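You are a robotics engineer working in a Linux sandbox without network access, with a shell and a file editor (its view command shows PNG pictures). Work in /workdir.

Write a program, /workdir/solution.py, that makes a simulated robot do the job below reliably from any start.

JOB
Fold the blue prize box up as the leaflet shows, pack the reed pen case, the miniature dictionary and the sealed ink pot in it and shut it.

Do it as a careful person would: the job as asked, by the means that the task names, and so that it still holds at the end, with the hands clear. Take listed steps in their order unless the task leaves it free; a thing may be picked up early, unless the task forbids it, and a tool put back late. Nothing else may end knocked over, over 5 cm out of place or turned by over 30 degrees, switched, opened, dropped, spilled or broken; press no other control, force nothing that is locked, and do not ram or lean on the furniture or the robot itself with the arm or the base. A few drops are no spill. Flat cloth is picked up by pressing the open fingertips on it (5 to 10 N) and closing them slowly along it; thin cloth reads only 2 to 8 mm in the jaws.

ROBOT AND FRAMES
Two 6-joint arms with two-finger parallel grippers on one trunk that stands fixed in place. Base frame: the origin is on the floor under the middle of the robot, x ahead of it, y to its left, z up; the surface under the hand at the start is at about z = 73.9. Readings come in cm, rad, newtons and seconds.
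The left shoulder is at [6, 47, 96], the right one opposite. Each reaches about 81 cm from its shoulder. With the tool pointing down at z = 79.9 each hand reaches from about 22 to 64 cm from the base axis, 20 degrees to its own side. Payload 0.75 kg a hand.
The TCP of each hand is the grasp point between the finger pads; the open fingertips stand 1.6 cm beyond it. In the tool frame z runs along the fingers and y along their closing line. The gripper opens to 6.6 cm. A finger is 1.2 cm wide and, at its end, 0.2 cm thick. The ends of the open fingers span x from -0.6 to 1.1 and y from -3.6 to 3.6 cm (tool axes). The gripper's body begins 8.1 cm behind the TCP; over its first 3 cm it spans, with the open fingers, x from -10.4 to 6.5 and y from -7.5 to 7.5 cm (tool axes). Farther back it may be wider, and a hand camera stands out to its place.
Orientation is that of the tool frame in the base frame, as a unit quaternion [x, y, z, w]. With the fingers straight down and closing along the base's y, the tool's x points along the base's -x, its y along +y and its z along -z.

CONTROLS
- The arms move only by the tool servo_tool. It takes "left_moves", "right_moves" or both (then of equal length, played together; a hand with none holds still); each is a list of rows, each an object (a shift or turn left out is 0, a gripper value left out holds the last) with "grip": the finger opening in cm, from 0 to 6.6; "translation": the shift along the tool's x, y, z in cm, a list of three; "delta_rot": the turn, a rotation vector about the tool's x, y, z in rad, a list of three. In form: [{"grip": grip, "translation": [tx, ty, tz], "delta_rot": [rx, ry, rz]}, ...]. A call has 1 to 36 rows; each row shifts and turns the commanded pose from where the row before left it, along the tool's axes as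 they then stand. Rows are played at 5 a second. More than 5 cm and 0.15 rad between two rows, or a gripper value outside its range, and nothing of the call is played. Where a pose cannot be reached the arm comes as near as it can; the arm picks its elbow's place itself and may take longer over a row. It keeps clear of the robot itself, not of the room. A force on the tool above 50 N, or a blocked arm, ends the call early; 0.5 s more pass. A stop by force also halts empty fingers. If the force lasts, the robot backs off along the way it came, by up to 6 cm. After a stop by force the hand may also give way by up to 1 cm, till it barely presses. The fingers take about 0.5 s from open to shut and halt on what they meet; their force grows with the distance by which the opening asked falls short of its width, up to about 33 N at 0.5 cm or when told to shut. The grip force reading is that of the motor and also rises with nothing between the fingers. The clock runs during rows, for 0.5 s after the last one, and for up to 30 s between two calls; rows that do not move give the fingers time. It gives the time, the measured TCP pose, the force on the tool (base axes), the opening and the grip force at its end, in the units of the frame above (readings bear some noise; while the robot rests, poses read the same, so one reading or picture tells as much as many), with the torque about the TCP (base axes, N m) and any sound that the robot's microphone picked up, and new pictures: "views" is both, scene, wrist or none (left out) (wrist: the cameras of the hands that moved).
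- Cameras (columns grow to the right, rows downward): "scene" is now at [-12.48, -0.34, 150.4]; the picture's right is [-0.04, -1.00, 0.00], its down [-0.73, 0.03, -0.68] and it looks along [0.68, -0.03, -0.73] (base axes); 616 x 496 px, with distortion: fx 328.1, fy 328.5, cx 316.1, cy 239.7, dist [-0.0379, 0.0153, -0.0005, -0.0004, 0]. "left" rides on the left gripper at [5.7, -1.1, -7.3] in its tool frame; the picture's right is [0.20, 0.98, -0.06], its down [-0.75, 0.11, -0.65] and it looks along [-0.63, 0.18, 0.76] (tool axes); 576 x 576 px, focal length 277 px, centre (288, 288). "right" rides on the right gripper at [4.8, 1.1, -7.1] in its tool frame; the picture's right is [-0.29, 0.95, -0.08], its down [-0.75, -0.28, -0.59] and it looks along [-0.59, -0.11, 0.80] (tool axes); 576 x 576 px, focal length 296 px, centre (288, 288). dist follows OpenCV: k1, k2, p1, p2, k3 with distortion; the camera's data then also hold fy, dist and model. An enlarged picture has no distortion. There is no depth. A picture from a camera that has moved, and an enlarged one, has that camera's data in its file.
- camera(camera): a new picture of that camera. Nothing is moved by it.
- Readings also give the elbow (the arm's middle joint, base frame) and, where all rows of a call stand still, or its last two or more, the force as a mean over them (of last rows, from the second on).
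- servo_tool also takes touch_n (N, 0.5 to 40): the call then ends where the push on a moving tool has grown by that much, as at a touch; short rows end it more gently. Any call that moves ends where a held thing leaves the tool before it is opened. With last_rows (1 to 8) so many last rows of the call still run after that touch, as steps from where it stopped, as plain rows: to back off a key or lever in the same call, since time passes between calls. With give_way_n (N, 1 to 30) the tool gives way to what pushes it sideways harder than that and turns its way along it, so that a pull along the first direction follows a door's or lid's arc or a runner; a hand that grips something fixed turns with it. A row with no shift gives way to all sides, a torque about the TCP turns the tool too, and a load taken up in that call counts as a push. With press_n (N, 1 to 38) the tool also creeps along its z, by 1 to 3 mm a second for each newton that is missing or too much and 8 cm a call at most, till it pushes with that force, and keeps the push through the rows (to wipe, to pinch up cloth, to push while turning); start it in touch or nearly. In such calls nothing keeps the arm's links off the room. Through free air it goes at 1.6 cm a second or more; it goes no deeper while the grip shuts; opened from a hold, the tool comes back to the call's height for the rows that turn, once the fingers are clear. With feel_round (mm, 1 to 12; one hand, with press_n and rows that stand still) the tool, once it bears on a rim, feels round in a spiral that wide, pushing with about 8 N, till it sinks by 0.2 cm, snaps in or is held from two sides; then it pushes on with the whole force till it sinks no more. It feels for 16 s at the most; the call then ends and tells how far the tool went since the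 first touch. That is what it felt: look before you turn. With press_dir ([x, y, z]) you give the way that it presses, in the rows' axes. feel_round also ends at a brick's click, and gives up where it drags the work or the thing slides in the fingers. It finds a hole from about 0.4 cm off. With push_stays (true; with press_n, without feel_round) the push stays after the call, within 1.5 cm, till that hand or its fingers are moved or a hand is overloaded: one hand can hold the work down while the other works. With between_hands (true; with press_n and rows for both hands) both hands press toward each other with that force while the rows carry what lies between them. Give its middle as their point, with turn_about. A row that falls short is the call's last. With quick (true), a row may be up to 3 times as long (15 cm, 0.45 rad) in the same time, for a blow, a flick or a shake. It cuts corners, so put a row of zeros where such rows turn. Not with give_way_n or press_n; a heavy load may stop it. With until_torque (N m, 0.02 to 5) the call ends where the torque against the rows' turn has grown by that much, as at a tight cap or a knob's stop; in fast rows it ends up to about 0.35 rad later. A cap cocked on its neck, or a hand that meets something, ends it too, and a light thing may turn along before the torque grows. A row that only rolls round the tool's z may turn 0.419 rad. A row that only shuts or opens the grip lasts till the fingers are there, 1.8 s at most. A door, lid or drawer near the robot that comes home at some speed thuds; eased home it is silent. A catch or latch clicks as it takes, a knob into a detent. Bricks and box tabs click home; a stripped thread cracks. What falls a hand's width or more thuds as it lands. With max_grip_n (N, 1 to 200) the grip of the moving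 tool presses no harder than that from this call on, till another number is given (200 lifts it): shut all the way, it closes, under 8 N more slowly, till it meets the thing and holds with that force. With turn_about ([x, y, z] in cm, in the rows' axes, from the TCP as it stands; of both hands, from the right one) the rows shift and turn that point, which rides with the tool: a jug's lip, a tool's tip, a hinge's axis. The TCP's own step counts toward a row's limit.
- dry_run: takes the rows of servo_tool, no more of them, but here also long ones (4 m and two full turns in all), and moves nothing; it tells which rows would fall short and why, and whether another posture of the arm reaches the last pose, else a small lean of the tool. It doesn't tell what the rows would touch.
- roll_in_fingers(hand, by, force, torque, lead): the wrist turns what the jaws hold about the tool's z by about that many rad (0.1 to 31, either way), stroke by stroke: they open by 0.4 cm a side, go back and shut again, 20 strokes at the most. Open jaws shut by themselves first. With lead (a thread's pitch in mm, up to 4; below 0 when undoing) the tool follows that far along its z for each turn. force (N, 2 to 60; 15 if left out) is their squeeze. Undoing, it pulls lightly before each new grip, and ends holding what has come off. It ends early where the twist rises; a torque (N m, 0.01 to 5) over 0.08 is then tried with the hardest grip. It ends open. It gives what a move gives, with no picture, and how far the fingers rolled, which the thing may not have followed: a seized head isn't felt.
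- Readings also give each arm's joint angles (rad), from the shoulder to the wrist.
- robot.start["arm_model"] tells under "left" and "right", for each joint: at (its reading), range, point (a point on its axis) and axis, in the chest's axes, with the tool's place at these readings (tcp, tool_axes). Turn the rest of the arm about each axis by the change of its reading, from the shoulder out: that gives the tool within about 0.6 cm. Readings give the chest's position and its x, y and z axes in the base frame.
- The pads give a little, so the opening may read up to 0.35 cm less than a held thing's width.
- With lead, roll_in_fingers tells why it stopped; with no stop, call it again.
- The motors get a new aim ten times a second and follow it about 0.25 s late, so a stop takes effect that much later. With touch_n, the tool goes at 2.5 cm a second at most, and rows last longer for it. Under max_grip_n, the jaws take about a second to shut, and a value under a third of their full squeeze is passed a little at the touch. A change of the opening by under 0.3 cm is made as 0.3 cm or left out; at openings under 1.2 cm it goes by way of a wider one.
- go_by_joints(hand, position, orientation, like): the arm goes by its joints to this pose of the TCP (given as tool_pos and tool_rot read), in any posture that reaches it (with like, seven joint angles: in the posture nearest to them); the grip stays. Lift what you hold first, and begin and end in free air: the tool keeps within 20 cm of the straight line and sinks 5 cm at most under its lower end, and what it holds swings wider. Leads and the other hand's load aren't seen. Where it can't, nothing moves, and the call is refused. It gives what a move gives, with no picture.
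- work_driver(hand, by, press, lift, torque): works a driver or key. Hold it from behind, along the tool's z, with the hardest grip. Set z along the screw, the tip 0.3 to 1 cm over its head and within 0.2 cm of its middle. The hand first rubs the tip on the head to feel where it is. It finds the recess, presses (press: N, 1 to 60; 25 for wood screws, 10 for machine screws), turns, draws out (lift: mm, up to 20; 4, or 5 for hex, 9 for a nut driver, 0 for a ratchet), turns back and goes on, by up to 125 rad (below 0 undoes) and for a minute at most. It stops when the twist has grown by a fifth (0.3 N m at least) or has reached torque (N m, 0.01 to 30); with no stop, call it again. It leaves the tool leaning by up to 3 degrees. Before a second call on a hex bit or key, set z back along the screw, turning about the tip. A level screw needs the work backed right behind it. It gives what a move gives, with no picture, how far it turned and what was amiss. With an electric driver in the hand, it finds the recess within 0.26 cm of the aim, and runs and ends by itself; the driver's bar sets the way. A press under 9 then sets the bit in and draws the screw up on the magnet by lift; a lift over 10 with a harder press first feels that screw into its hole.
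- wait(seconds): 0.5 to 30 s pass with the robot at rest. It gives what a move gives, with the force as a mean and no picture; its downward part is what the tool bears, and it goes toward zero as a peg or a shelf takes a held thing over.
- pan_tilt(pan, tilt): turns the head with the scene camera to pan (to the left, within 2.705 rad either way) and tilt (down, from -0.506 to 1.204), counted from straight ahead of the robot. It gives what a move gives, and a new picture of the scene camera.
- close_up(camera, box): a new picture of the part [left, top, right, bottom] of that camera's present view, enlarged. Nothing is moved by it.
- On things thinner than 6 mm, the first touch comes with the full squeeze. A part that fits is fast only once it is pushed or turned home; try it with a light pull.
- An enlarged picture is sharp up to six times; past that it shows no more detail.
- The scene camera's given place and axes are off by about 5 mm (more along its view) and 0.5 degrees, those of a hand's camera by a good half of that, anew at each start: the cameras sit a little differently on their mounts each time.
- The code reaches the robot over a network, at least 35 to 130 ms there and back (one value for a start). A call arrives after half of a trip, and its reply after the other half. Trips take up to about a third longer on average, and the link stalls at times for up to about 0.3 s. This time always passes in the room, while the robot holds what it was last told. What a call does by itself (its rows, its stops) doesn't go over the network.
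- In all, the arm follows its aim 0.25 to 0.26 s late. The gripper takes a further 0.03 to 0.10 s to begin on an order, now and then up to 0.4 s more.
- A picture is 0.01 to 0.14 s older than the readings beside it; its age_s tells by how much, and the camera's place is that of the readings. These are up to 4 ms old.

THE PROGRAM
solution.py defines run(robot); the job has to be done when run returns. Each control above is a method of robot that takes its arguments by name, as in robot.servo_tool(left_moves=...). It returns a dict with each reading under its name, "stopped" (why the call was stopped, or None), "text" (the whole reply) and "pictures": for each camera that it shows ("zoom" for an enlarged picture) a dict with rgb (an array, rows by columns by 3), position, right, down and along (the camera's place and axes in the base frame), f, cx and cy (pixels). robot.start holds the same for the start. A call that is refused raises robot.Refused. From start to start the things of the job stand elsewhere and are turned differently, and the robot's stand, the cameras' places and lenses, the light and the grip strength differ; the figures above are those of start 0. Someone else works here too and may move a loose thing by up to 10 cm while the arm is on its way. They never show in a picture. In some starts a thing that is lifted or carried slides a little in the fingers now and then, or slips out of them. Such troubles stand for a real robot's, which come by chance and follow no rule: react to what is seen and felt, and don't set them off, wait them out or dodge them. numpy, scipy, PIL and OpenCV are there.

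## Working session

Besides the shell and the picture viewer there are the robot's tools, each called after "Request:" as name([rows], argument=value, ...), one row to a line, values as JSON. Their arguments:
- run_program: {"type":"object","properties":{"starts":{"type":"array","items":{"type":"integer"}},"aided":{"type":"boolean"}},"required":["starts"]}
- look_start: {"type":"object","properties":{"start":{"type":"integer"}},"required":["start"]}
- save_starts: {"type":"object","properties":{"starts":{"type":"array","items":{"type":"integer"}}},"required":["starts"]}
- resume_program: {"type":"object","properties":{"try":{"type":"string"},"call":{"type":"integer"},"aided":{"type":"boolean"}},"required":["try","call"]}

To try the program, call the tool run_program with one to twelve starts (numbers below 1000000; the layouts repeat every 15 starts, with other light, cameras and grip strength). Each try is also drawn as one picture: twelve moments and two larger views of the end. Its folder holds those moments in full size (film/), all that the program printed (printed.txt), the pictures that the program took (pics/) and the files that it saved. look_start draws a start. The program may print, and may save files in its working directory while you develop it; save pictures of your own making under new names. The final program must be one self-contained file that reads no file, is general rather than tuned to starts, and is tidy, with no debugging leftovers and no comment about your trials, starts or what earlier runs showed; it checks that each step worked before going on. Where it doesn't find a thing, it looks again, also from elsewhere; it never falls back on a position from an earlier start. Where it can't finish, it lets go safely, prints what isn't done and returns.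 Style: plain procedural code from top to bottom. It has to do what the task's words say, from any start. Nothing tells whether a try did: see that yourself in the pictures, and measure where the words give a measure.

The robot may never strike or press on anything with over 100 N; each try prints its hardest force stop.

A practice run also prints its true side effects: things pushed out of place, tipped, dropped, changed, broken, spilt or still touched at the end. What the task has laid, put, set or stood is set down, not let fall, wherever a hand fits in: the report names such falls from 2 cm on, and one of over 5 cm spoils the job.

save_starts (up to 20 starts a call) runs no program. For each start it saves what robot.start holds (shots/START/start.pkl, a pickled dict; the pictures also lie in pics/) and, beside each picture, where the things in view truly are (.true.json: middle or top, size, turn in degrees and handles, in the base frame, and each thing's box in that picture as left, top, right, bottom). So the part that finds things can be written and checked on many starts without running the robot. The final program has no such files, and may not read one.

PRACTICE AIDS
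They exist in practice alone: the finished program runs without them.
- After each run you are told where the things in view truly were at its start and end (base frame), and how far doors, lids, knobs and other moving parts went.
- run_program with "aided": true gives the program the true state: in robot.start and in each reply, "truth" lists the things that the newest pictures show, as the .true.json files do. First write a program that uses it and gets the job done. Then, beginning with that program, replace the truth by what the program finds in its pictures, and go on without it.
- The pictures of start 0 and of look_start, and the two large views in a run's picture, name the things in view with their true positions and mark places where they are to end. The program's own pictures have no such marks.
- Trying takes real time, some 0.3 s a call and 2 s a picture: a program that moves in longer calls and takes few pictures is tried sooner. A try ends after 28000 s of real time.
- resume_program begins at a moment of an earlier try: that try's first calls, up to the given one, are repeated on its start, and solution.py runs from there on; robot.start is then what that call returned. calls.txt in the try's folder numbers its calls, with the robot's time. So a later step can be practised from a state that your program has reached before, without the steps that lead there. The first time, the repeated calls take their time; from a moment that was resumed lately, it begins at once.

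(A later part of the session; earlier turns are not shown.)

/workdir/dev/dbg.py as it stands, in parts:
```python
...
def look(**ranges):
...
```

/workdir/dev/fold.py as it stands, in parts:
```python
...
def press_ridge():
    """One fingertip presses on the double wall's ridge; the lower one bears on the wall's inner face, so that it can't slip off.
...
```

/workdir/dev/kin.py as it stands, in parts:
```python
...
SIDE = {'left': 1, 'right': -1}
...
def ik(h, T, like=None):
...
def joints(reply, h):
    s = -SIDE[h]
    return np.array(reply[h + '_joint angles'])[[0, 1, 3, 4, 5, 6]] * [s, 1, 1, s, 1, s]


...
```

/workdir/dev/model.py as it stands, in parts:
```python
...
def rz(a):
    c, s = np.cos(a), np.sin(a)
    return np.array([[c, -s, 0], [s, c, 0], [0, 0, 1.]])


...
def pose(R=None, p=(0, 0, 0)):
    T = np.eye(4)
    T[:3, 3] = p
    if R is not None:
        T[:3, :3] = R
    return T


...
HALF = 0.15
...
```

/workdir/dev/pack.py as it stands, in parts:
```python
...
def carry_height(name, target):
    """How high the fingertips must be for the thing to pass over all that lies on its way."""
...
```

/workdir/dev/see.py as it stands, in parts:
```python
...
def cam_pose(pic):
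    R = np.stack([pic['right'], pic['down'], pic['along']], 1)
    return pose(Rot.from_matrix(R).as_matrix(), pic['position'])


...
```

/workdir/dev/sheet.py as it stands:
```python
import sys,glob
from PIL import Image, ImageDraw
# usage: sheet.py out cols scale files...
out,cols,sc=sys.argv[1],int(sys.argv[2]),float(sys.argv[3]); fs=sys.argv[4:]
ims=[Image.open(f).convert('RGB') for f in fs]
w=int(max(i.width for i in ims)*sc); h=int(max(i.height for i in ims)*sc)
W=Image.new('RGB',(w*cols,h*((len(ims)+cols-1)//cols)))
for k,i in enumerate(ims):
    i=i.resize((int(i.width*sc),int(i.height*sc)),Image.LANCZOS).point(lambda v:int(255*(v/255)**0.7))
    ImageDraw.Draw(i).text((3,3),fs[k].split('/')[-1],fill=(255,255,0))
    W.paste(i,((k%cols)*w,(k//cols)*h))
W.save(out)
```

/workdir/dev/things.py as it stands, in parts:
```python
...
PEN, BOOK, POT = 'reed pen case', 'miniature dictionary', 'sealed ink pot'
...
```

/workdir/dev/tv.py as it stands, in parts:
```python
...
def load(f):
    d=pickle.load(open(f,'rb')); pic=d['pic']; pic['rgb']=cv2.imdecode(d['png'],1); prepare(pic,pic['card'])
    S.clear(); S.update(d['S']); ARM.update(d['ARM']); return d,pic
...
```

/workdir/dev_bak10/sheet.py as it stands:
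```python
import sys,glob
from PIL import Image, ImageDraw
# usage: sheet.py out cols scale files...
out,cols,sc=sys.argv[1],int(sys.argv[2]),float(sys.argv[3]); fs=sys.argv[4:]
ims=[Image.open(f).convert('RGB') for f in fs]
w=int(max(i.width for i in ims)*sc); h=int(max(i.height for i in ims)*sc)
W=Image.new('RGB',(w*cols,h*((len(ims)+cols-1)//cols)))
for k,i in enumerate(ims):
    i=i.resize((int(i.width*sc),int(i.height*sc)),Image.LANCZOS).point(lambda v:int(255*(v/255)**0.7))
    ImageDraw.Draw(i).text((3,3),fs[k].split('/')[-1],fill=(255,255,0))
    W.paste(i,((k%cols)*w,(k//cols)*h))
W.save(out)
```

```bash
cd /workdir && python3 - <<'E'
import sys,pickle; sys.path.insert(0,'dev')
from steps import *
np.set_printoptions(precision=2,suppress=True)
d=pickle.load(open('runs/123_start103/s_491_look.pkl','rb')); print(d['S']['reply']['right_tool_pos'],d['S']['box'][:3,3],d['ARM']['right']['goal'][:3,3],d['ARM']['right']['load'][:3,3], d['S']['things'][POT]['pose'][:3,3])
E
cat dev/things.py
```

```text
[44.22, -7.1, 83.43] [39.18 -5.78 74.8 ] [43.99 -7.08 81.37] [ 41.42 -47.96  75.65] [ 41.42 -47.96  74.65]
from calib import *
# ---------------------------------------------------------------- finding the things
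# A thing is a block: its pose has x along its length and the origin in the middle of its underside.

PEN, BOOK, POT = 'reed pen case', 'miniature dictionary', 'sealed ink pot'
SIZES = {PEN: (13.8, 2.8, 2.2), BOOK: (7.9, 5.1, 2.6), POT: (3.55, 3.55, 2.0)}
BLOCK = np.array(ring(-0.5, 0.5, -0.5, 0.5, 0) + ring(-0.5, 0.5, -0.5, 0.5, 1))


def block(thing):
    return apply(thing['pose'], BLOCK * thing['size'])


def distance(a, b):
    return np.linalg.norm(a['pose'][:2, 3] - b['pose'][:2, 3])


def covered(pic, own, height):
    """The pixels behind the arms, or behind card that stands higher than this."""
    uv, view = pixel_grid(pic, 4), inv(pic['pose'])
    ray = rays(pic, uv).reshape(-1, 3)
    depth, panel, _ = cast(box_solids(view @ S['box'], S['angles']), ray)
    high = (panel >= 0) & (apply(pic['pose'], ray * depth[:, None])[:, 2] > height)
    mask = (high | (cast(np.array(hiding(pic, own)), ray)[1] >= 0)).reshape(uv.shape[:2])
    return cv2.resize(cv2.dilate(mask.astype('u1'), np.ones((3, 3))), pic['rgb'].shape[1::-1]) > 0


def pixels_per_cm(pic):
    return pic['f'] / 1.2 / (pic['pose'][2, 3] - S['box'][2, 3])


def kernel(pic, cm):
    return np.ones((max(2, int(pixels_per_cm(pic) * cm)),) * 2)


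def colour_masks(pic, hidden, table=None):
    """Where the picture has each thing's colour, judged against the table's tones."""
    log = np.log(pic['soft'] + 8)
    tones = np.stack([log[..., 0], log[..., 0] - log[..., 1], log[..., 2] - log[..., 1]], -1)
    if table is None:
        x, y, _ = on_level(pic, pixel_grid(pic, 1), S['box'][2, 3]).transpose(2, 0, 1)
        bare = ~hidden & (pic['blue'] < 0.3) & (abs(x - 46) < 17) & (abs(y) < 55)
        table = np.median(tones[bare if bare.any() else ~bare], 0)
    pic['table'] = table
    light, red, blue = (tones - table).transpose(2, 0, 1)
    masks = {PEN: red > 0.35, BOOK: (red < -0.25) & (tones[..., 1:].sum(-1) < -0.27) & (tones[..., 2] < 0.06)}
    other = ~masks[PEN] & ~masks[BOOK] & (pic['blue'] < 0.6)
    masks[POT] = other & ((light < -0.85) | (light < -0.3) & (blue - red > 0.4))
    card = cv2.dilate(cv2.erode((pic['blue'] > 0.6).astype('u1'), kernel(pic, 1)), kernel(pic, 2))
    masks[POT] &= (card == 0) | binary_opening(masks[POT], kernel(pic, 0.55))
    masks['table'] = other & (light > -0.85) & (blue - red < 0.2)
    return {name: mask & ~hidden for name, mask in masks.items()}


def outside(points, polygon):
    """How far each point lies outside the convex hull of a polygon."""
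    a = polygon[cv2.convexHull(polygon.astype('f4'), returnPoints=False)[:, 0]]
    e = unit(np.roll(a, -1, 0) - a)
    return ((points[:, None] - a) * np.c_[e[:, 1], -e[:, 0]]).sum(2).max(1)


def patches(pic, mask, hidden):
    """For each solid patch: its hull, and points of the hull that nothing cuts off."""
    mask = binary_opening(mask, kernel(pic, 0.09)).astype('u1')
    _, labels, stats, _ = cv2.connectedComponentsWithStats(cv2.dilate(mask, kernel(pic, 0.4)))
    cut = cv2.dilate(hidden.astype('u1'), np.ones((7, 7)), borderValue=1)
    for i in 1 + np.flatnonzero(stats[1:, 4] > 2 * pixels_per_cm(pic) ** 2):
        pixels = cv2.findNonZero(mask * (labels == i))
        patch = cv2.convexHull(pixels)[:, 0]
        rim = cv2.findNonZero(cv2.polylines(0 * mask, [patch], True, 1) * (labels == i) * (1 - cut))
        if rim is not None and len(rim) > 20 and len(pixels) > 0.25 * cv2.contourArea(patch):
            yield patch, rim[np.linspace(0, len(rim) - 1, 80).astype(int), 0]


def fit_block(pic, patch, rim, T, size, loose):
    """Fits a block's pose and size (loose: their nine spreads) to a patch's outline."""
    view = inv(pic['pose'])
    unit_px = 0.12 * pic['f'] / (view @ T)[2, 3]

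    def unpack(x):
        return T @ nudge(x * loose), size + (x * loose)[6:]

    def misfit(x):
        N, extent = unpack(x)
        far = outside(np.r_[rim, patch], project(pic, apply(view @ N, BLOCK * extent))) / unit_px
        return np.r_[far[:len(rim)], np.maximum(far[len(rim):], 0), 2 * x]

    result = least_squares(misfit, np.zeros(9), loss='soft_l1', f_scale=2, max_nfev=20, ftol=1e-3)
    return result.cost, *unpack(result.x)


def packed_caps(pic, hidden):
    """In the box the glossy pot mirrors the blue card, so there it is known by its round golden cap."""
    red, green, blue = pic['soft'].transpose(2, 0, 1) + 8
    golden = binary_opening((green > 1.12 * blue) & (red > 0.9 * green) & (red < 1.6 * green) & (green > 60) | (green > 240), kernel(pic, 0.5))
    for patch, _ in patches(pic, golden & ~hidden, hidden):
        flat = on_level(pic, patch.astype(float), S['box'][2, 3] + 3.2)[:, :2].astype('f4')
        middle, sides, _ = cv2.minAreaRect(flat)
        u, v, _ = apply(inv(S['box']), [*middle, 0])
        gilding = any(outside(np.array([middle]), block(S['things'][name])[:, :2])[0] < 0 for name in (PEN, BOOK))
        if abs(u) < 7.5 and abs(v) < 5.5 and 1.7 < min(sides) and max(sides) < 3.3 and not gilding:
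            yield dict(pose=S['box'] @ pose(None, (u, v, HALF)), size=np.array(SIZES[POT]), cost=10 * np.ptp(sides))


def sightings(pic, name, own=None):
    """What looks like the thing lying on the table or in the box, the best first."""
    size, z = np.array(SIZES[name]), S['box'][2, 3] - HALF
    hidden = covered(pic, own, z + size[2])
    masks, found = colour_masks(pic, hidden), list(packed_caps(pic, hidden)) if name == POT and S['locked'] else []
    ground = (masks['table'] | hidden | (pic['blue'] > 0.5)).astype('f4')
    for patch, rim in patches(pic, masks[name], hidden):
        flat = on_level(pic, patch.astype(float), z + 0.6 * size[2])[:, :2].astype('f4')
        middle, _, turn = cv2.minAreaRect(flat)
        packed = (abs(apply(inv(S['box']), [*middle, z])[:2]) < [8.6, 6.6]).all()
        alone = sample(ground, rim[None] + unit(rim - patch.mean(0)) * np.ptp(patch, axis=0).min() * 0.3).mean()
        if 24 < middle[0] < 76 and abs(middle[1]) < 60 and 0.3 < cv2.contourArea(flat) / size[0] / size[1] < 3 and (packed or alone > (0.4 if name == BOOK else 0.6)):
            cost, T, extent = min((fit_block(pic, patch, rim, pose(rz(np.radians(turn + extra)), [*middle, z + 2 * HALF * packed]),
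                                             size, np.r_[4, 4, 0.1, 0, 0, 1, size * 0.06]) for extra in (0, 45, 90)), key=lambda fit: fit[0])
            outline = cv2.convexHull(project(pic, apply(inv(pic['pose']) @ T, BLOCK * extent)).astype('i4'))
            inside = cv2.fillConvexPoly(np.zeros(hidden.shape, 'u1'), outline, 1)
            foreign = sum((inside * masks[other]).sum() for other in {PEN, BOOK} - {name}) / (inside.sum() + 1)
            unseen = max(0.6 - cv2.contourArea(patch) / (cv2.contourArea(outline) + 1), 0)
            found.append(dict(pose=T, size=extent, cost=cost + 400 * (foreign + unseen) + 100 * (1 - alone) * (not packed)))
    return sorted(found, key=lambda thing: thing['cost'])


def confirm(name, guesses, doubt):
    """Keeps the best sighting that a close picture of one of these places shows."""
    found = []
    for i, guess in enumerate(guesses):
        if all(distance(guess, other) > 3 for other in guesses[:i]):
            found += [t for t in sightings(scene_picture([guess['pose'][:3, 3]]), name) if t['cost'] < doubt and distance(t, guess) < 6]
    if found:
        S['things'][name] = min(found, key=lambda thing: thing['cost'])
    return bool(found)


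def side_picture(h):
    return scene_picture([[x, y * SIDE[h], S['box'][2, 3]] for x in (24, 75) for y in (-12, 58)])


def find_things(*names):
    """Looks for things where they last were, then all over the table, then with the hands elsewhere and their cameras."""
    missing = list(names)
    for place, doubt in zip(RESTS, (120, 150, 200)):
        rest(place=place)
        missing = [name for name in missing if name not in S['things'] or not confirm(name, [S['things'][name]], 200)]
        if missing:
            pics = [(side_picture(h), None) for h in SIDE] + [(hand_picture(h), h) for h in SIDE if place != RESTS[0]]
            missing = [name for name in missing if not confirm(name, [t for pic, own in pics for t in sightings(pic, name, own)[:3]], doubt)]
        if not missing:
            return True
    return False
```

```bash
cd /workdir && grep -n "def unit" -A3 dev/model.py; grep -n "def level" -A4 dev/*.py | head; python3 - <<'E'
import sys,pickle,collections; sys.path.insert(0,'dev')
from steps import *
np.set_printoptions(precision=2,suppress=True)
d=pickle.load(open('runs/123_start103/s_482_look.pkl','rb')); S.update(d['S']); ARM.update(d['ARM'])
rng=np.random.default_rng(0); c=collections.Counter(); B=S['box']
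for i in range(2000):
    S['things'][POT]['pose']=pose(rz(rng.uniform(-.4,.4)),(rng.uniform(36,46),rng.uniform(-50,-40),74.65))
    S['box']=B@pose(rz(rng.uniform(-.05,.05)),(*rng.uniform(-1,1,2),0))
    c[round(carry_height(POT,S['box']@pose(None,(*SPOTS[POT],HALF))),1)]+=1
print(c)
E
sed -n '466,474p;505,513p' runs/122_start103/calls.txt | tr '\n' ';'; echo; sed -n '482,492p' runs/123_start103/calls.txt | tr '\n' ';'; python3 dev/sheet.py /tmp/a.png 2 0.8 runs/128_start103/pics/*right.png runs/128_start103/pics/*scene.png
```

```text
57:def unit(v):
58-    return v / (np.linalg.norm(v, axis=-1, keepdims=True) + 1e-12)
59-
60-
dev/calib.py:49:def level(T, z):
dev/calib.py-50-    return pose(rz(np.radians(yaw_of(T))), [*T[:2, 3], z])
dev/calib.py-51-
dev/calib.py-52-
dev/calib.py-53-def apart(A, B):
Counter({np.float64(6.6): 2000})
466 1004.4 s servo_tool;467 1004.5 s camera;468 1006.0 s servo_tool;469 1006.8 s servo_tool;470 1008.9 s servo_tool;471 1011.7 s servo_tool;472 1013.5 s servo_tool;473 1019.9 s servo_tool;474 1020.8 s servo_tool;505 1069.8 s servo_tool;506 1070.6 s servo_tool;507 1071.5 s servo_tool;508 1072.3 s servo_tool;509 1074.4 s servo_tool;510 1077.4 s servo_tool;511 1079.3 s servo_tool;512 1085.6 s servo_tool;513 1086.4 s servo_tool;
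482 1002.3 s close_up;483 1005.7 s servo_tool;484 1005.9 s camera;485 1007.3 s servo_tool;486 1009.1 s servo_tool;487 1012.2 s servo_tool;488 1014.1 s servo_tool;489 1020.4 s servo_tool;490 1021.4 s servo_tool;491 1021.5 s close_up;492 1022.6 s servo_tool;
```

```bash
cd /workdir && awk 'NR>=400 && NR<=480 {printf "%s:%.1f%s ", $1, $2-p, ($4=="servo_tool"?"":substr($4,1,2))} {p=$2}' runs/122_start103/calls.txt; echo; echo; cat runs/1[0-2]*/log.txt runs/09*/log.txt | grep -o "^   \[[0-9]* [0-9]*s\] .*" | sed 's/^   \[[0-9]* [0-9]*s\] //; s/[0-9.]\+/N/g' | sort | uniq -c | sort -rn | head -20; python3 - <<'E'
import pickle,glob,collections,re
c=collections.Counter()
for f in glob.glob('/workdir/runs/123_start10*/s_*.pkl'):
    t=pickle.load(open(f,'rb'))['S']['reply']['text']
    for l in t.split('\n'):
        if l.strip() and not l.startswith(('time_s','left_','right_','chest','head pan')): c[re.sub(r'[0-9.]+','N',l)]+=1
for k,v in c.most_common(8): print(v,k[:400])
E
```

```text
400:1.4 401:0.2cl 402:4.2 403:1.7 404:0.8 405:7.5 406:7.6wa 407:4.9 408:4.7 409:0.1cl 410:3.1 411:2.5 412:4.9 413:0.1cl 414:4.1 415:0.1cl 416:0.3cl 417:4.0 418:0.1ca 419:1.4 420:0.8 421:1.9 422:0.9 423:0.8 424:3.0 425:4.1 426:5.4 427:0.9 428:0.9 429:0.8 430:0.8 431:0.2cl 432:2.9 433:0.9 434:0.8 435:3.5 436:3.7 437:5.4 438:0.2cl 439:0.3cl 440:0.3cl 441:0.3cl 442:3.5 443:0.1ca 444:1.4 445:0.9 446:0.8 447:1.8 448:2.7 449:1.9 450:5.2 451:0.9 452:0.8 453:0.2cl 454:1.0 455:0.8 456:0.9 457:0.8 458:0.8 459:3.5 460:3.5 461:4.7 462:0.1cl 463:0.3cl 464:0.3cl 465:0.3cl 466:3.5 467:0.1ca 468:1.5 469:0.8 470:2.1 471:2.8 472:1.8 473:6.4 474:0.9 475:0.8 476:0.8 477:0.9 478:0.1cl 479:0.4cl 480:0.5cl 

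     25 heard: click, click
     23 stopped in row N (left hand): the held thing left the tool; the commanded pose is now the measured one
     14 stopped in row N (right hand): the held thing left the tool; the commanded pose is now the measured one
      4 stopped in row N (right hand): the force on the tool passed its limit at N N (the readings are from after the
      2 stopped in row N (left hand): the force on the tool passed its limit at N N (the readings are from after the 
      1 stopped in row N (left hand): the force on the tool passed its limit at N N (the readings are from after the
215 right joints allow a turn about the tool's z of: [N, -N]
136 left joints allow a turn about the tool's z of: [N, -N]
57 stops so far: N, the hardest at N N
```

```bash
cd /workdir && cat > solution.py <<'E'
def run(robot):
    r=robot.start; o=robot.camera(camera='scene')
    for x in o['truth']:
        if x['name'] in('blue prize box','sealed ink pot'): print(x['name'],x['centre'],x.get('tilt'))
    print([l for l in r['text'].split('\n') if not l.startswith(('left','chest','head'))])
E
```

```text
(no output)
```

Request:
resume_program(try="122_start103", call=472, aided=true)

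```text
start 103: the program ran to its end; ended at 1014 s after 1 calls; force stops 0; side effects: pz ink is still touched; picture: runs/129_start103/film.png
truly, at the start (base frame, cm): blue prize box middle [37.5, -15.6, 75.0], turned -1.0 degrees; reed pen case middle [50.6, 20.1, 76.0], turned -26.0 degrees; blue prize box inside top [37.5, -15.4, 75.2], turned -1.0 degrees; miniature dictionary middle [44.6, -38.6, 76.2], turned -111.0 degrees; sealed ink pot middle [32.5, -35.3, 76.7], turned -62.0 degrees; blue prize box left lid wing middle [28.0, 2.0, 75.0], turned to 0.0 degrees (shut 90.0, open 0.0); blue prize box left back ear middle [26.9, -6.6, 75.0], turned to 0.0 degrees (shut 90.0, open 0.0); blue prize box lid middle [37.8, 1.6, 75.0], turned to -0.0 degrees (shut 90.0, open 0.0); blue prize box back wall middle [37.7, -6.7, 75.0], turned to -0.0 degrees (shut 90.0, open 0.0); blue prize box lid flap middle [37.9, 9.4, 75.0], turned to 0.0 degrees (shut 90.0, open 0.0); blue prize box left side middle [26.7, -15.4, 75.0], turned to 0.0 degrees (shut 90.0, open 0.0); blue prize box right lid wing middle [47.6, 1.7, 75.0], turned to 0.0 degrees (shut 90.0, open 0.0); blue prize box inner wall middle [37.3, -29.3, 75.0], turned to 0.0 degrees (shut 90.0, open 0.0); blue prize box right back ear middle [48.5, -7.0, 75.0], turned to 0.0 degrees (shut 90.0, open 0.0); blue prize box wall top middle [37.3, -26.9, 75.0], turned to -0.0 degrees (shut 90.0, open 0.0); blue prize box front wall middle [37.4, -24.4, 75.0], turned to -0.0 degrees (shut 90.0, open 0.0)
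truly, at the end (base frame, cm): blue prize box middle [39.5, -5.7, 75.0], turned 2.0 degrees; reed pen case middle [39.9, -1.3, 76.3], turned 1.0 degrees; blue prize box inside top [39.5, -5.5, 75.2], turned 2.0 degrees; miniature dictionary middle [36.9, -7.2, 76.5], turned -88.0 degrees; sealed ink pot middle [41.6, -47.3, 82.5], turned -93.0 degrees; blue prize box lid flap middle [38.7, 12.9, 88.0], turned to 57.8 degrees (shut 90.0, open 0.0); blue prize box front wall middle [39.8, -12.4, 77.2], turned to 89.4 degrees (shut 90.0, open 0.0); blue prize box wall top middle [39.8, -12.0, 79.4], turned to 82.1 degrees (shut 90.0, open 0.0); blue prize box inner wall middle [39.8, -11.6, 77.3], turned to 96.8 degrees (shut 90.0, open 0.0); blue prize box left front ear middle [33.8, -12.3, 77.2], turned to 89.5 degrees (shut 90.0, open 0.0); blue prize box left lid wing middle [30.8, 7.5, 83.5], turned to 91.5 degrees (shut 90.0, open 0.0); blue prize box lid middle [38.9, 8.7, 82.1], turned to 0.1 degrees (shut 90.0, open 0.0); leaflet middle [75.9, -25.1, 88.2], turned -107.0 degrees; blue prize box right lid wing middle [47.1, 8.1, 83.5], turned to 92.7 degrees (shut 90.0, open 0.0); blue prize box right side middle [48.2, -5.3, 77.2], turned to 88.8 degrees (shut 90.0, open 0.0); blue prize box left side middle [30.8, -6.0, 77.2], turned to 88.9 degrees (shut 90.0, open 0.0)
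truly, parts that move: blue prize box left lid wing turns from 90 (shut) to 0 (open) degrees: 0 at the start, 0 to 153.9 on the way, 91.5 at the end; blue prize box left back ear turns from 90 (shut) to 0 (open) degrees: 0 at the start, -31.4 to 148.6 on the way, 87.6 at the end; blue prize box lid turns from 90 (shut) to 0 (open) degrees: -0 at the start, -0.9 to 9.1 on the way, 0.1 at the end; blue prize box back wall turns from 90 (shut) to 0 (open) degrees: -0 at the start, -0.4 to 50.6 on the way, 42.5 at the end; blue prize box lid flap turns from 90 (shut) to 0 (open) degrees: 0 at the start, -10.2 to 99.6 on the way, 57.8 at the end; blue prize box left side turns from 90 (shut) to 0 (open) degrees: 0 at the start, 0 to 147.3 on the way, 88.9 at the end; blue prize box right lid wing turns from 90 (shut) to 0 (open) degrees: 0 at the start, 0 to 155.9 on the way, 92.7 at the end; blue prize box inner wall turns from 90 (shut) to 0 (open) degrees: 0 at the start, 0 to 122.8 on the way, 96.8 at the end
blue prize box [39.5, -5.7, 75.0] 0
sealed ink pot [41.6, -47.3, 82.5] 0
['time_s: 1013.5', 'right_tool_pos: [41.32, -47.59, 83.4]', 'right_tool_rot: [0.061, 0.99, 0.01, 0.129]', 'right_wrist_force: [0.2, 0.4, -5.6]', 'right_ft_torque: [-0.04, -0.19, 0.0]', 'right_width: 3.56', 'right_grasp_force: 13.4', 'right_joint angles: [-0.023, 0.138, 0.0, 2.265, 0.019, 0.48, 0.084]', 'right_elbow: [15.99, -47.19, 124.9]', "right joints allow a turn about the tool's z of: [2.967, -3.142]"]
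```

```bash
cd /workdir && python3 - <<'E'
import sys,pickle,glob; sys.path.insert(0,'dev')
from steps import *
np.set_printoptions(precision=1,suppress=True,linewidth=200,sign=' ')
for run in ['123_start103']:
  for f in sorted(glob.glob('runs/%s/s_*look.pkl'%run))[::-7][::-1]:
    d=pickle.load(open(f,'rb')); o=[f[-12:-9]]
    for h in SIDE:
        a=d['ARM'][h]; q=joints(d['S']['reply'],h)
        o+= [np.degrees(ik(h,a['command'],q)-q) if not a['push'].any() else '-'*31]
    print(*o, np.degrees(a['lag'][1:,:3]).ravel())
E
sed -n '/^def ik/,/^def aim/p' dev/kin.py; sed -n '/^def inv/,/^def unit/p' dev/model.py; for n in 521 557 592; do ls runs/122_start103/pics/ | grep "^5[25-9].*right.json" ; break; done
```

```text
085 [-0.  -0.8 -0.2  1.   0.2 -1.2] [-0.2 -1.3  0.6  0.3 -0.4  0.2] [ 0.2  0.9  0.5 -0.2 -2.  -0.4]
136 [-1.  -0.3  0.2  1.2 -0.1 -1.7] [ 0.2  0.3  0.4  0.8 -0.4 -0. ] [ 0.2  0.3  0.6 -0.2 -2.2 -0.2]
179 [-0.1 -0.6 -0.2  1.1 -0.  -1. ] [-0.  -1.7  0.7  0.2 -0.2  0.3] [ 0.1  0.   0.7 -0.1 -2.2  0. ]
212 ------------------------------- [-0.4 -1.7  1.   0.3 -0.  -0.6] [ 0.3 -0.1  0.9 -0.2 -2.3  0. ]
244 [ 0.4 -1.1  0.1  1.   0.4  0. ] ------------------------------- [ 0.3  0.3  0.5 -0.  -2.  -0. ]
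283 [-0.1 -0.9  0.3  1.2 -0.6 -0.8] [-0.3 -1.3  0.5  0.6 -0.2 -0.1] [ 0.3  0.2  0.6 -0.1 -2.   0. ]
321 [-0.3 -1.1  0.2  1.  -0.4 -1.3] [ 0.1  0.2 -0.2  0.4  0.2 -0.4] [ 0.3  0.3  0.8 -0.1 -2.1 -0.1]
355 [-0.2  0.6  0.4  0.7 -0.3 -0.8] ------------------------------- [ 0.2  0.1  0.9 -0.1 -2.1 -0.1]
402 [-0.3  1.   0.5  1.  -0.7 -0.7] ------------------------------- [ 0.2  0.1  0.9 -0.1 -2.1 -0.1]
433 [-0.3  1.   0.2  0.9 -0.3 -0.8] [-0.   0.4  1.   0.8 -0.4 -0.7] [ 0.2  0.3  0.9 -0.1 -2.1 -0.1]
482 [-0.6 -0.3  0.3  1.  -0.1 -0.9] [-0.  -0.6  0.1  0.3  0.5 -0.1] [ 0.2  0.4  0.7 -0.1 -2.2  0. ]
535 [-0.6 -0.5  0.4  1.1 -0.4 -0.8] [-0.5 -0.9  0.6 -0.   0.2 -0.6] [ 0.3  0.7  0.4 -0.3 -2.3 -0. ]
def ik(h, T, like=None):
    upper, kink = np.hypot(5.96, 30), np.arctan2(5.96, 30)
    w = apply(T, [0, 0, -19.97]) - shoulder(h)
    bend = np.arccos(np.clip((w @ w - upper ** 2 - 900) / (60 * upper), -1, 1))
    waist = np.arctan2(w[1], w[0])
    lift = np.arctan2(np.hypot(*w[:2]), w[2]) - np.arctan2(30 * np.sin(bend), upper + 30 * np.cos(bend)) - kink
    M = (rz(waist) @ ry(lift + bend + kink)).T @ T[:3, :3]
    q = np.array([waist, lift, bend + kink, np.arctan2(M[1, 2], M[0, 2]), np.arccos(np.clip(M[2, 2], -1, 1)),
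                  np.arctan2(M[2, 1], -M[2, 0])])
    if like is None:
        return q
    ways = [like + (v - like + np.pi) % (2 * np.pi) - np.pi for v in (q, q * [1, 1, 1, 1, -1, 1] + [0, 0, 0, np.pi, 0, np.pi])]
    return min(ways, key=lambda v: abs(v - like).sum())


def joints(reply, h):
    s = -SIDE[h]
    return np.array(reply[h + '_joint angles'])[[0, 1, 3, 4, 5, 6]] * [s, 1, 1, s, 1, s]


def read_tool(reply, h):
    return pose(Rot.from_quat(reply[h + '_tool_rot']).as_matrix(), reply[h + '_tool_pos'])


def joint_errors(h, q, errors):
    """errors: six zero offsets, then the sag of shoulder, elbow and wrist under load, then the last joint's play."""
    load = chain(h, q)[3]
    return errors[:6] + load * errors[[6, 6, 7, 8, 8, 8]] + np.r_[np.zeros(5), errors[9] * np.tanh(10 * fk(h, q)[2, 1])]


def true_tool(reply, h, errors):
    q = joints(reply, h)
    T = fk(h, q + joint_errors(h, q, errors))
    T[:3, 3] += np.array(reply[h + '_tool_pos']) - fk(h, q)[:3, 3]
    return T


def aim(heading, lean, roll=0):
def inv(T):
    return pose(T[:3, :3].T, -T[:3, :3].T @ T[:3, 3])


def apply(T, P):
    return np.asarray(P, float) @ T[:3, :3].T + T[:3, 3]


def nudge(x):
    return pose(rotm(x[3:6]), x[:3])


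def gap(A, B):
    return np.r_[A[:3, 3] - B[:3, 3], rotv(A[:3, :3] @ B[:3, :3].T)]


def unit(v):
521_right.json
558_right.json
598_right.json
```

```bash
cd /workdir
python3 - <<'E'
import sys,pickle,glob,json; sys.path.insert(0,'dev')
from steps import *
np.set_printoptions(precision=2,suppress=True,linewidth=200,sign=' ')
for f in ['s_484_pot','s_491_look']:
    r=pickle.load(open('runs/123_start103/%s.pkl'%f,'rb'))['S']['reply']; print(f,r['right_tool_pos'],r['right_tool_rot'],r['right_joint angles'],r['right_wrist_force'])
M=pickle.load(open('runs/123_start103/s_484_pot.pkl','rb'))['ARM']['right']['mount']
for run in ['123_start103','122_start103']:
  for f in sorted(glob.glob('runs/%s/pics/[4-8]*right.json'%run)):
    j=json.load(open(f)); T=cam_pose(j)@inv(M); print(run,f[-14:-11],T[:3,3],'up in tool',np.degrees(T[2,:2]))
E
```

```text
s_484_pot [39.92, -48.03, 83.64] [0.004, 0.991, 0.016, 0.132] [-0.056, 0.094, 0.0, 2.318, 0.099, 0.468, -0.133] [1.9, 0.1, 3.4]
s_491_look [44.22, -7.1, 83.43] [-0.002, 0.994, 0.016, 0.111] [0.859, 0.717, 0.0, 1.257, -0.173, 1.004, 0.935] [1.7, 0.8, -4.0]
123_start103 513 [ 43.24 -38.43  83.53] up in tool [-13.02   2.02]
123_start103 538 [ 40.17 -48.27  83.53] up in tool [-14.77   1.86]
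122_start103 497 [ 43.02 -38.43  83.49] up in tool [-12.98   1.91]
122_start103 521 [ 39.74 -47.85  83.61] up in tool [-14.37   1.69]
122_start103 558 [ 39.7  -47.71  83.29] up in tool [-14.49   1.72]
122_start103 598 [ 39.31 -47.88  83.56] up in tool [-14.38   1.1 ]
122_start103 634 [ 38.82 -48.11  83.53] up in tool [-14.84   1.54]
122_start103 668 [ 38.88 -48.17  83.55] up in tool [-14.79   1.13]
122_start103 709 [ 38.95 -47.98  83.45] up in tool [-14.63   1.09]
122_start103 745 [ 38.68 -48.07  83.44] up in tool [-14.59   0.77]
122_start103 786 [ 38.56 -47.79  83.5 ] up in tool [-14.58   1.37]
```

```bash
cd /workdir && ls dev && cat dev/pack.py
```

```text
base0.py
build.sh
cal.pkl
cal1.py
cal2.py
calib.py
ctl.py
dbg.py
do.sh
e0.py
e1.py
e2.py
e3.py
e4.py
e5.py
e6.py
e7.py
ed.py
fake.py
fing.py
fold.py
geo1.py
geo2.py
hands.py
kin.py
lg.sh
mk.py
model.py
model_old.py
pack.py
res.sh
see.py
sheet.py
sm.py
steps.py
t.py
tc.py
things.py
ti.py
tl.py
tr.sh
ts.py
tt.py
tv.py
unused.py
v.py
from hands import *
# ---------------------------------------------------------------- moving the things

WORK, PACK = (39.3, -9), (39.5, -5.5)
FREE = [(24, -25), (37, -33), (44, -33), (56, -26), (56, 19), (45, 27), (24, 27)]
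SPOTS = {PEN: (0, 4.15), BOOK: (-2.6, -1.25), POT: (4.7, -1.4)}


def in_box(name):
    return (abs(apply(inv(S['box']), S['things'][name]['pose'][:3, 3])[:2]) < [8.6, 6.6]).all()


def grasp_pose(h, name):
    """Fingers across the thing's width, leaning along its length as far as the arm's reach needs."""
    thing, period = S['things'][name], 90 if name == POT else 180
    p = thing['pose'][:3, 3]
    outward = yaw_of(S['box']) if in_box(name) else np.degrees(np.arctan2(*(p - shoulder(h))[1::-1]))
    heading = outward + (yaw_of(thing['pose']) - outward + period / 2) % period - period / 2
    thing['pose'] = pose(rz(np.radians(heading)), p)
    tip = pose(aim(heading, np.interp(p[0], [52, 59], [14, 25])), p + Z)
    return leaned(h, leaned(h, tip, tip[:3, 1]), margin=0.3)


def pick(h, name):
    """Goes over the thing, takes its exact place from the hand's camera and grips it."""
    for _ in range(4):
        tip = grasp_pose(h, name)
        travel({h: key(tip @ pose(None, -6 * Z), 6.6)}, within=0.4)
        thing = S['things'][name]
        seen = [t for t in sightings(hand_picture(h), name, h) if t['cost'] < 150 and distance(t, thing) < 3]
        if not seen:
            missed, S['missed'] = S['missed'], thing
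            if missed and distance(missed, thing) < 0.7:
                break  # the head's camera has found it in this very place once more
            raise RuntimeError('it is no longer there')
        S['things'][name] = seen[0]
        if distance(seen[0], thing) < 1.2:
            break
    tip, width = grasp_pose(h, name), S['things'][name]['size'][1]
    move({h: [key(tip @ pose(None, -3.5 * Z), min(width + (1.2 if in_box(name) else 2.6), 6.6))]}, step=1, within=0.15)
    move({h: [tip]}, step=0.6, within=0.2)
    move({h: [key(tip, 0)] * 8}, max_grip_n=15)
    if abs(width_of(h) - width) > 0.9 or np.linalg.norm(gap(tip, tip_of(h))[:3]) > 0.8:
        raise RuntimeError('the grip has missed')
    ARM[h]['load'] = tip
    return tip


def carry_height(name, target):
    """How high the fingertips must be for the thing to pass over all that lies on its way."""
    thing, F = S['things'][name], np.array(list(frames(S['angles']).values()))[RIM_PANEL]
    rims = apply(S['box'], np.einsum('nij,nj->ni', F[:, :3, :3], RIM_POINT) + F[:, :3, 3])
    points = np.concatenate([rims] + [block(t) + 1.5 * Z for other, t in S['things'].items() if other != name])
    near = outside(points[:, :2], np.r_[block(thing), block(dict(thing, pose=target))][:, :2]) < 4.5
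    return max([0.5, *(points[near, 2] - S['box'][2, 3])]) + 2.1


def put(name, h, spot, packing):
    """Carries a thing to a pose on the table, or in the box's frame, and sets it down there."""
    tip = pick(h, name)
    in_hand = inv(S['things'][name]['pose']) @ tip
    target = S['box'] @ spot if packing else spot
    height = carry_height(name, target)
    move({h: [raised(tip, height)]}, step=1)
    move({h: [raised(target @ in_hand, height)]}, step=1.5, within=0.4)
    if packing:
        if look() > 3:
            raise RuntimeError('the box has moved')
        target = S['box'] @ spot
        move({h: [raised(target @ in_hand, 6.3)]}, step=1.2, within=0.15)
    if width_of(h) < 1.5:
        raise RuntimeError('it has slipped out')
    down = pose(None, -0.15 * Z) @ target @ in_hand
    move({h: [down]}, step=0.4)
    if tip_of(h)[2, 3] > down[2, 3] + 0.8:
        raise RuntimeError('it does not go down there')
    ARM[h]['load'], S['things'][name]['pose'] = None, target
    move({h: [key(down, min(width_of(h) + 0.9, 6.6))] * 4 + [raised(down, 7)]}, step=0.8, max_grip_n=200)


def in_the_way(points):
    fingers = apply(S['box'], [(u, v, 0) for u in (-2, 2) for v in (-19, 30)])
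    return outside(points[:, :2], np.r_[FREE, corners(S['box'], S['angles'])[:, :2], fingers[:, :2]])


def parking_spot(name, h):
    """The nearest bare place on the table that is clear of the work and within easy reach."""
    thing, z = S['things'][name], S['box'][2, 3] - HALF
    xs, ys, pic = np.arange(24, 62, 0.5), np.arange(10, 54, 0.5) * SIDE[h], side_picture(h)
    grid = np.stack(np.meshgrid(xs, ys, indexing='ij'), -1).reshape(-1, 2)
    table = colour_masks(pic, covered(pic, None, z + 1))['table'].astype('f4')
    free = (top_view(pic, cv2.medianBlur(table, 3), z, xs, ys)[0].ravel() > 0.5) | (outside(grid, block(thing)[:, :2]) < 2.5)
    free &= in_the_way(grid) > 1.5
    low_camera = -grasp_pose(h, name)[2, 2] < cos(30)
    for other in set(S['things']) - {name}:
        points = block(S['things'][other])
        free &= outside(grid, np.r_[points, points + 8 * low_camera * X][:, :2]) > 3
    shape = np.ones((2 * np.ceil(thing['size'][:2]) + 3).astype(int))
    fits = cv2.erode(free.reshape(len(xs), -1).astype('u1'), shape, borderValue=0).ravel() > 0
    if not fits.any():
        raise RuntimeError('there is no room for it')
    cost = np.linalg.norm(grid - thing['pose'][:2, 3], axis=1) + 3 * np.maximum(abs(grid[:, 0] - 47) - 5, 0)
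    return pose(None, [*grid[fits][cost[fits].argmin()], z])


def nearer_hand(name):
    return 'left' if (name == PEN if in_box(name) else S['things'][name]['pose'][1, 3] > 0) else 'right'


def make_room(name):
    """Sets a thing aside if it lies where the blank or the hands have to go, or at the end of the arm's reach."""
    def is_clear():
        h = nearer_hand(name)
        return in_the_way(block(S['things'][name])).min() > 1 and -grasp_pose(h, name)[2, 2] > cos(26)

    persist(find_things, name)
    if not is_clear():
        put(name, nearer_hand(name), parking_spot(name, nearer_hand(name)), False)
        persist(find_things, name)
    return is_clear()


def pack(name):
    def is_packed():
        u, v, _ = apply(inv(S['box']), block(S['things'][name])).T
        return abs(u).max() < 8.2 and -5.2 < v.min() and v.max() < 6.6

    persist(find_things, name)
    if not is_packed():
        look()
        persist(slide_box, PACK)
        put(name, nearer_hand(name), pose(None, (*SPOTS[name], HALF)), True)
        persist(find_things, name)
        look()
    return is_packed()
```

```bash
cd /workdir && cat dev/ctl.py
```

```text
from see import *
# ---------------------------------------------------------------- moving

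S = {}
ARM = {}
RESTS = ((29, 42, 100, 0), (38, 36, 108, -20), (26, 24, 104, -40))


def begin(robot):
    S.update(robot=robot, reply=robot.start, scene=np.eye(4), card={}, angles=dict.fromkeys(HINGES, 0), things={}, moved={}, locked={},
             clicks=0, extra=dict.fromkeys(HINGES, 0), tries=dict.fromkeys(HINGES, 0), tuck=106, missed=None, gripped=False)
    S['box'] = pose(None, 74 * Z)
    for h in SIDE:
        T = read_tool(robot.start, h)
        ARM[h] = dict(errors=np.zeros(10), command=T, goal=T @ TIP, q=joints(robot.start, h), way=np.zeros(6, int),
                      trim=np.zeros(6), grip=robot.start[h + '_width'], views=[], run=np.zeros(6), push=np.zeros(3), load=None, post=None,
                      lag=np.radians([[0] * 6, [0.17, 0.5, 0.6, 0.17, 0.1, 0.2], [-0.17, -1.3, -0.2, -0.17, -0.3, -0.2]]),
                      mount=inv(T) @ cam_pose(robot.start['pictures'][h]))


def tip_of(h):
    return true_tool(S['reply'], h, ARM[h]['errors']) @ TIP


def width_of(h):
    return S['reply'][h + '_width']


def lag_scale(h, q):
    return np.array([1, np.clip(chain(h, q)[3][1] / 6.5, 0.3, 1.4), 1, 1, 1, 1])


def reachable(h, tip, margin=0.):
    """The same pose, drawn toward the shoulder as far as the arm needs."""
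    inward = unit((shoulder(h) - apply(tip, [-0.3, 0, -21.75])) * [1, 1, 0])
    return pose(None, inward * max(0, margin - spare(h, tip))) @ tip


def key(tip, grip=None, push=(0, 0, 0)):
    """A waypoint: the fingertips' pose, the opening, and the force they are to exert there."""
    return tip, grip, np.array(push, float)


def as_key(point):
    return point if isinstance(point, tuple) else key(point)


def command_for(h, goal, grip, push):
    """The command for a true pose of the fingertips; it leads each joint by what its friction holds back."""
    arm = ARM[h]
    q = ik(h, reachable(h, goal) @ inv(TIP), arm['q'] + arm['errors'][:6])
    _, axes, points, _ = chain(h, q)
    q += np.cross(axes, goal[:3, 3] - points) @ push / 100 / STIFFNESS - joint_errors(h, q, arm['errors'])
    way = np.where(abs(q - arm['q']) > 3e-4, np.sign(q - arm['q']), arm['way']).astype(int)
    arm['trim'] *= (way == arm['way']) * np.exp(-abs(q - arm['q']) / 0.1)
    arm['run'] = np.where(way == arm['way'], arm['run'], 0) + abs(q - arm['q'])
    arm.update(q=q, way=way, goal=goal, grip=grip, push=push, post=None)
    lead = arm['lag'][way, range(6)] * lag_scale(h, q) + arm['trim']
    lifting = way[1:3] == (-1, 1)  # a hard press takes the arm's weight off shoulder and elbow
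    lead[1:3] *= 1 - lifting * np.clip(-push[2] / 20 - 0.2, 0, [1, 0.5])
    return fk(h, np.clip(q + lead, LOW + 0.005, HIGH - 0.005)), grip


def between(A, B, t):
    return pose(A[:3, :3] @ rotm(t * rotv(A[:3, :3].T @ B[:3, :3])), A[:3, 3] + t * (B[:3, 3] - A[:3, 3]))


def shares(spans, step, turn):
    count = max(max(1, np.ceil(np.linalg.norm(d[:3]) / step), np.ceil(np.linalg.norm(d[3:]) / turn)) for d in spans)
    return np.arange(1, count + 1) / count


def row_to(h, T, grip):
    step = inv(ARM[h]['command']) @ T
    ARM[h]['command'] = T
    return {'translation': step[:3, 3].tolist(), 'delta_rot': rotv(step[:3, :3]).tolist(), 'grip': float(np.clip(grip, 0, 6.6))}


def send(commands, **options):
    """Plays commands; card that gives way between the jaws reads as a lost hold, which is no reason to stop."""
    moments = list(zip(*commands.values()))
    while moments:
        rows, played = {h: [] for h in commands}, []
        for i, moment in enumerate(moments):
            parts = shares([gap(T, ARM[h]['command']) for h, (T, _) in zip(rows, moment)], 4.9, 0.147)
            if len(played) + len(parts) > 36:
                break
            played += [i + (t == 1) for t in parts]
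            for h, (T, grip) in zip(rows, moment):
                start = ARM[h]['command']
                rows[h] += [row_to(h, between(start, T, t), grip) for t in parts]
        S['reply'] = reply = S['robot'].servo_tool(**{h + '_moves': r for h, r in rows.items()}, **options)
        S['clicks'] += reply['text'].count('click')
        done = played[-1]
        if reply['stopped'] or 'out of reach' in reply['text']:
            harmless = 'held thing' in reply['text'] and all(ARM[h]['load'] is None for h in rows)
            for h in SIDE:
                ARM[h]['command'] = read_tool(reply, h)
                if h not in rows or not harmless:
                    ARM[h].update(goal=tip_of(h), q=joints(reply, h), way=np.zeros(6, int), trim=np.zeros(6), push=np.zeros(3), post=None)
            if not harmless:
                raise RuntimeError(reply['stopped'] or 'a pose is out of reach')
            row = re.search(r'row (\d+)', reply['text'])
            done = max(1, played[min(int(row[1]), len(played)) - 1] - 1) if row else done
        moments = moments[done:]


def move(paths, step=2.5, turn=0.11, within=None, **options):
    """Moves fingertips through poses or waypoints, both hands in time with each other."""
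    rows = {h: [] for h in paths}
    for i in range(max(map(len, paths.values()))):
        legs = {h: as_key(path[min(i, len(path) - 1)]) for h, path in paths.items()}
        parts = shares([gap(leg[0], ARM[h]['goal']) for h, leg in legs.items()], step, turn)
        for h, (goal, grip, push) in legs.items():
            start, before, grip = ARM[h]['goal'], ARM[h]['push'], ARM[h]['grip'] if grip is None else grip
            rows[h] += [command_for(h, between(start, goal, t), grip, before + t * (push - before)) for t in parts]
    send(rows, **options)
    if within:
        settle(list(paths), within)


def settle(hands, within):
    """In free air: learns the joints' lag and works the rest of the error off."""
    for attempt in range(4):
        rows = {}
        for h in hands:
            arm = ARM[h]
            error = arm['q'] - joints(S['reply'], h)
            if attempt == 0:
                learn = 0.35 * np.clip(error, -0.01, 0.01) * (arm['run'] > 0.03)
                arm['lag'][arm['way'], range(6)] += learn / lag_scale(h, arm['q'])
                arm['trim'] -= learn
            if np.linalg.norm(gap(arm['goal'], tip_of(h))[:3]) > within:
                off = abs(error) * [50, 50, 35, 15, 20, 4] > 0.4 * within
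                way = np.where(off, np.sign(error), arm['way']).astype(int)
                arm['trim'] = np.clip(np.where(way == arm['way'], arm['trim'] + 0.9 * error * off, 0), -0.015, 0.015)
                arm['way'] = way
                rows[h] = [command_for(h, arm['goal'], arm['grip'], arm['push'])]
        if not rows:
            break
        send(rows)


def insist(h, limit, along=np.eye(3), within=0.15):
    """Against a load: pushes harder along these axes, up to a limit, till the fingertips are where they should be."""
    arm, along = ARM[h], np.atleast_2d(along)
    for _ in range(3):
        error = along @ gap(arm['goal'], tip_of(h))[:3]
        if np.linalg.norm(error) < within or np.linalg.norm(arm['push']) > limit - 0.1:
            break
        _, axes, points, _ = chain(h, arm['q'])
        J = np.cross(axes, arm['goal'][:3, 3] - points) @ along.T
        push = arm['push'] + np.linalg.solve(J.T / STIFFNESS @ J / 100, error) @ along
        move({h: [key(arm['goal'], push=push * min(1, limit / np.linalg.norm(push)))]})


def wait(seconds):
    S['reply'] = S['robot'].wait(seconds=seconds)
    S['clicks'] += S['reply']['text'].count('click')


def raised(tip, height):
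    return pose(tip[:3, :3], [*tip[:2, 3], max(tip[2, 3], S['box'][2, 3] + height)])


def leaned(h, tip, axis=None, margin=1.8):
    """The pose turned about the fingertips, as little as brings the wrist within easy reach."""
    inward = np.cross(Z, unit((shoulder(h) - tip[:3, 3]) * [1, 1, 0]))
    axis = inward if axis is None else axis * (axis @ inward)
    for a in np.radians(np.arange(0, 32, 0.5)):
        turned = pose(rotm(a * axis) @ tip[:3, :3], tip[:3, 3])
        if spare(h, turned) >= margin:
            break
    return turned


def clear_height():
    return max(8, corners(np.eye(4), S['angles'])[:, 2].max() + 3)


def travel(goals, height=None, within=0.25):
    """Takes any push off, then goes up, across and down to waypoints."""
    paths, height = {}, height or clear_height()
    for h, (goal, grip, _) in goals.items():
        here, push = ARM[h]['goal'], ARM[h]['push']
        ease = [key(here, push=k * push) for k in (0.6, 0.3, 0, 0)] + [pose(None, Z) @ here] if push.any() else []
        a, b = (ik(h, reachable(h, raised(tip, height)) @ inv(TIP)) for tip in (here, goal))
        way = [raised(fk(h, a + t * (b - a)) @ TIP, height) for t in np.linspace(0, 1, 5)]
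        paths[h] = ease + way[:1] + [key(tip, grip) for tip in way[1:] + [goal]]
    move(paths, step=3, turn=0.14, within=within)


def rest(hands=SIDE, place=RESTS[0]):
    x, y, z, heading = place
    goals = {h: key(pose(aim(heading * SIDE[h], 0), [x, y * SIDE[h], z]), 6.6) for h in hands if ARM[h]['post'] != place}
    if goals:
        travel(goals, within=9)
    for h in hands:
        ARM[h]['post'] = place
```

```bash
cd /workdir; ls; ls runs 2>/dev/null | tail -15
```

```text
__pycache__
dev
dev_bak1
dev_bak10
dev_bak2
dev_bak3
dev_bak4
dev_bak5
dev_bak6
dev_bak7
dev_bak8
dev_bak9
pics
runs
shots
solution.py
start0
view
122_start105
122_start106
122_start107
122_start108
122_start109
122_start110
123_start102
123_start103
123_start105
124_start105
125_start105
126_start105
127_start105
128_start103
129_start103
```

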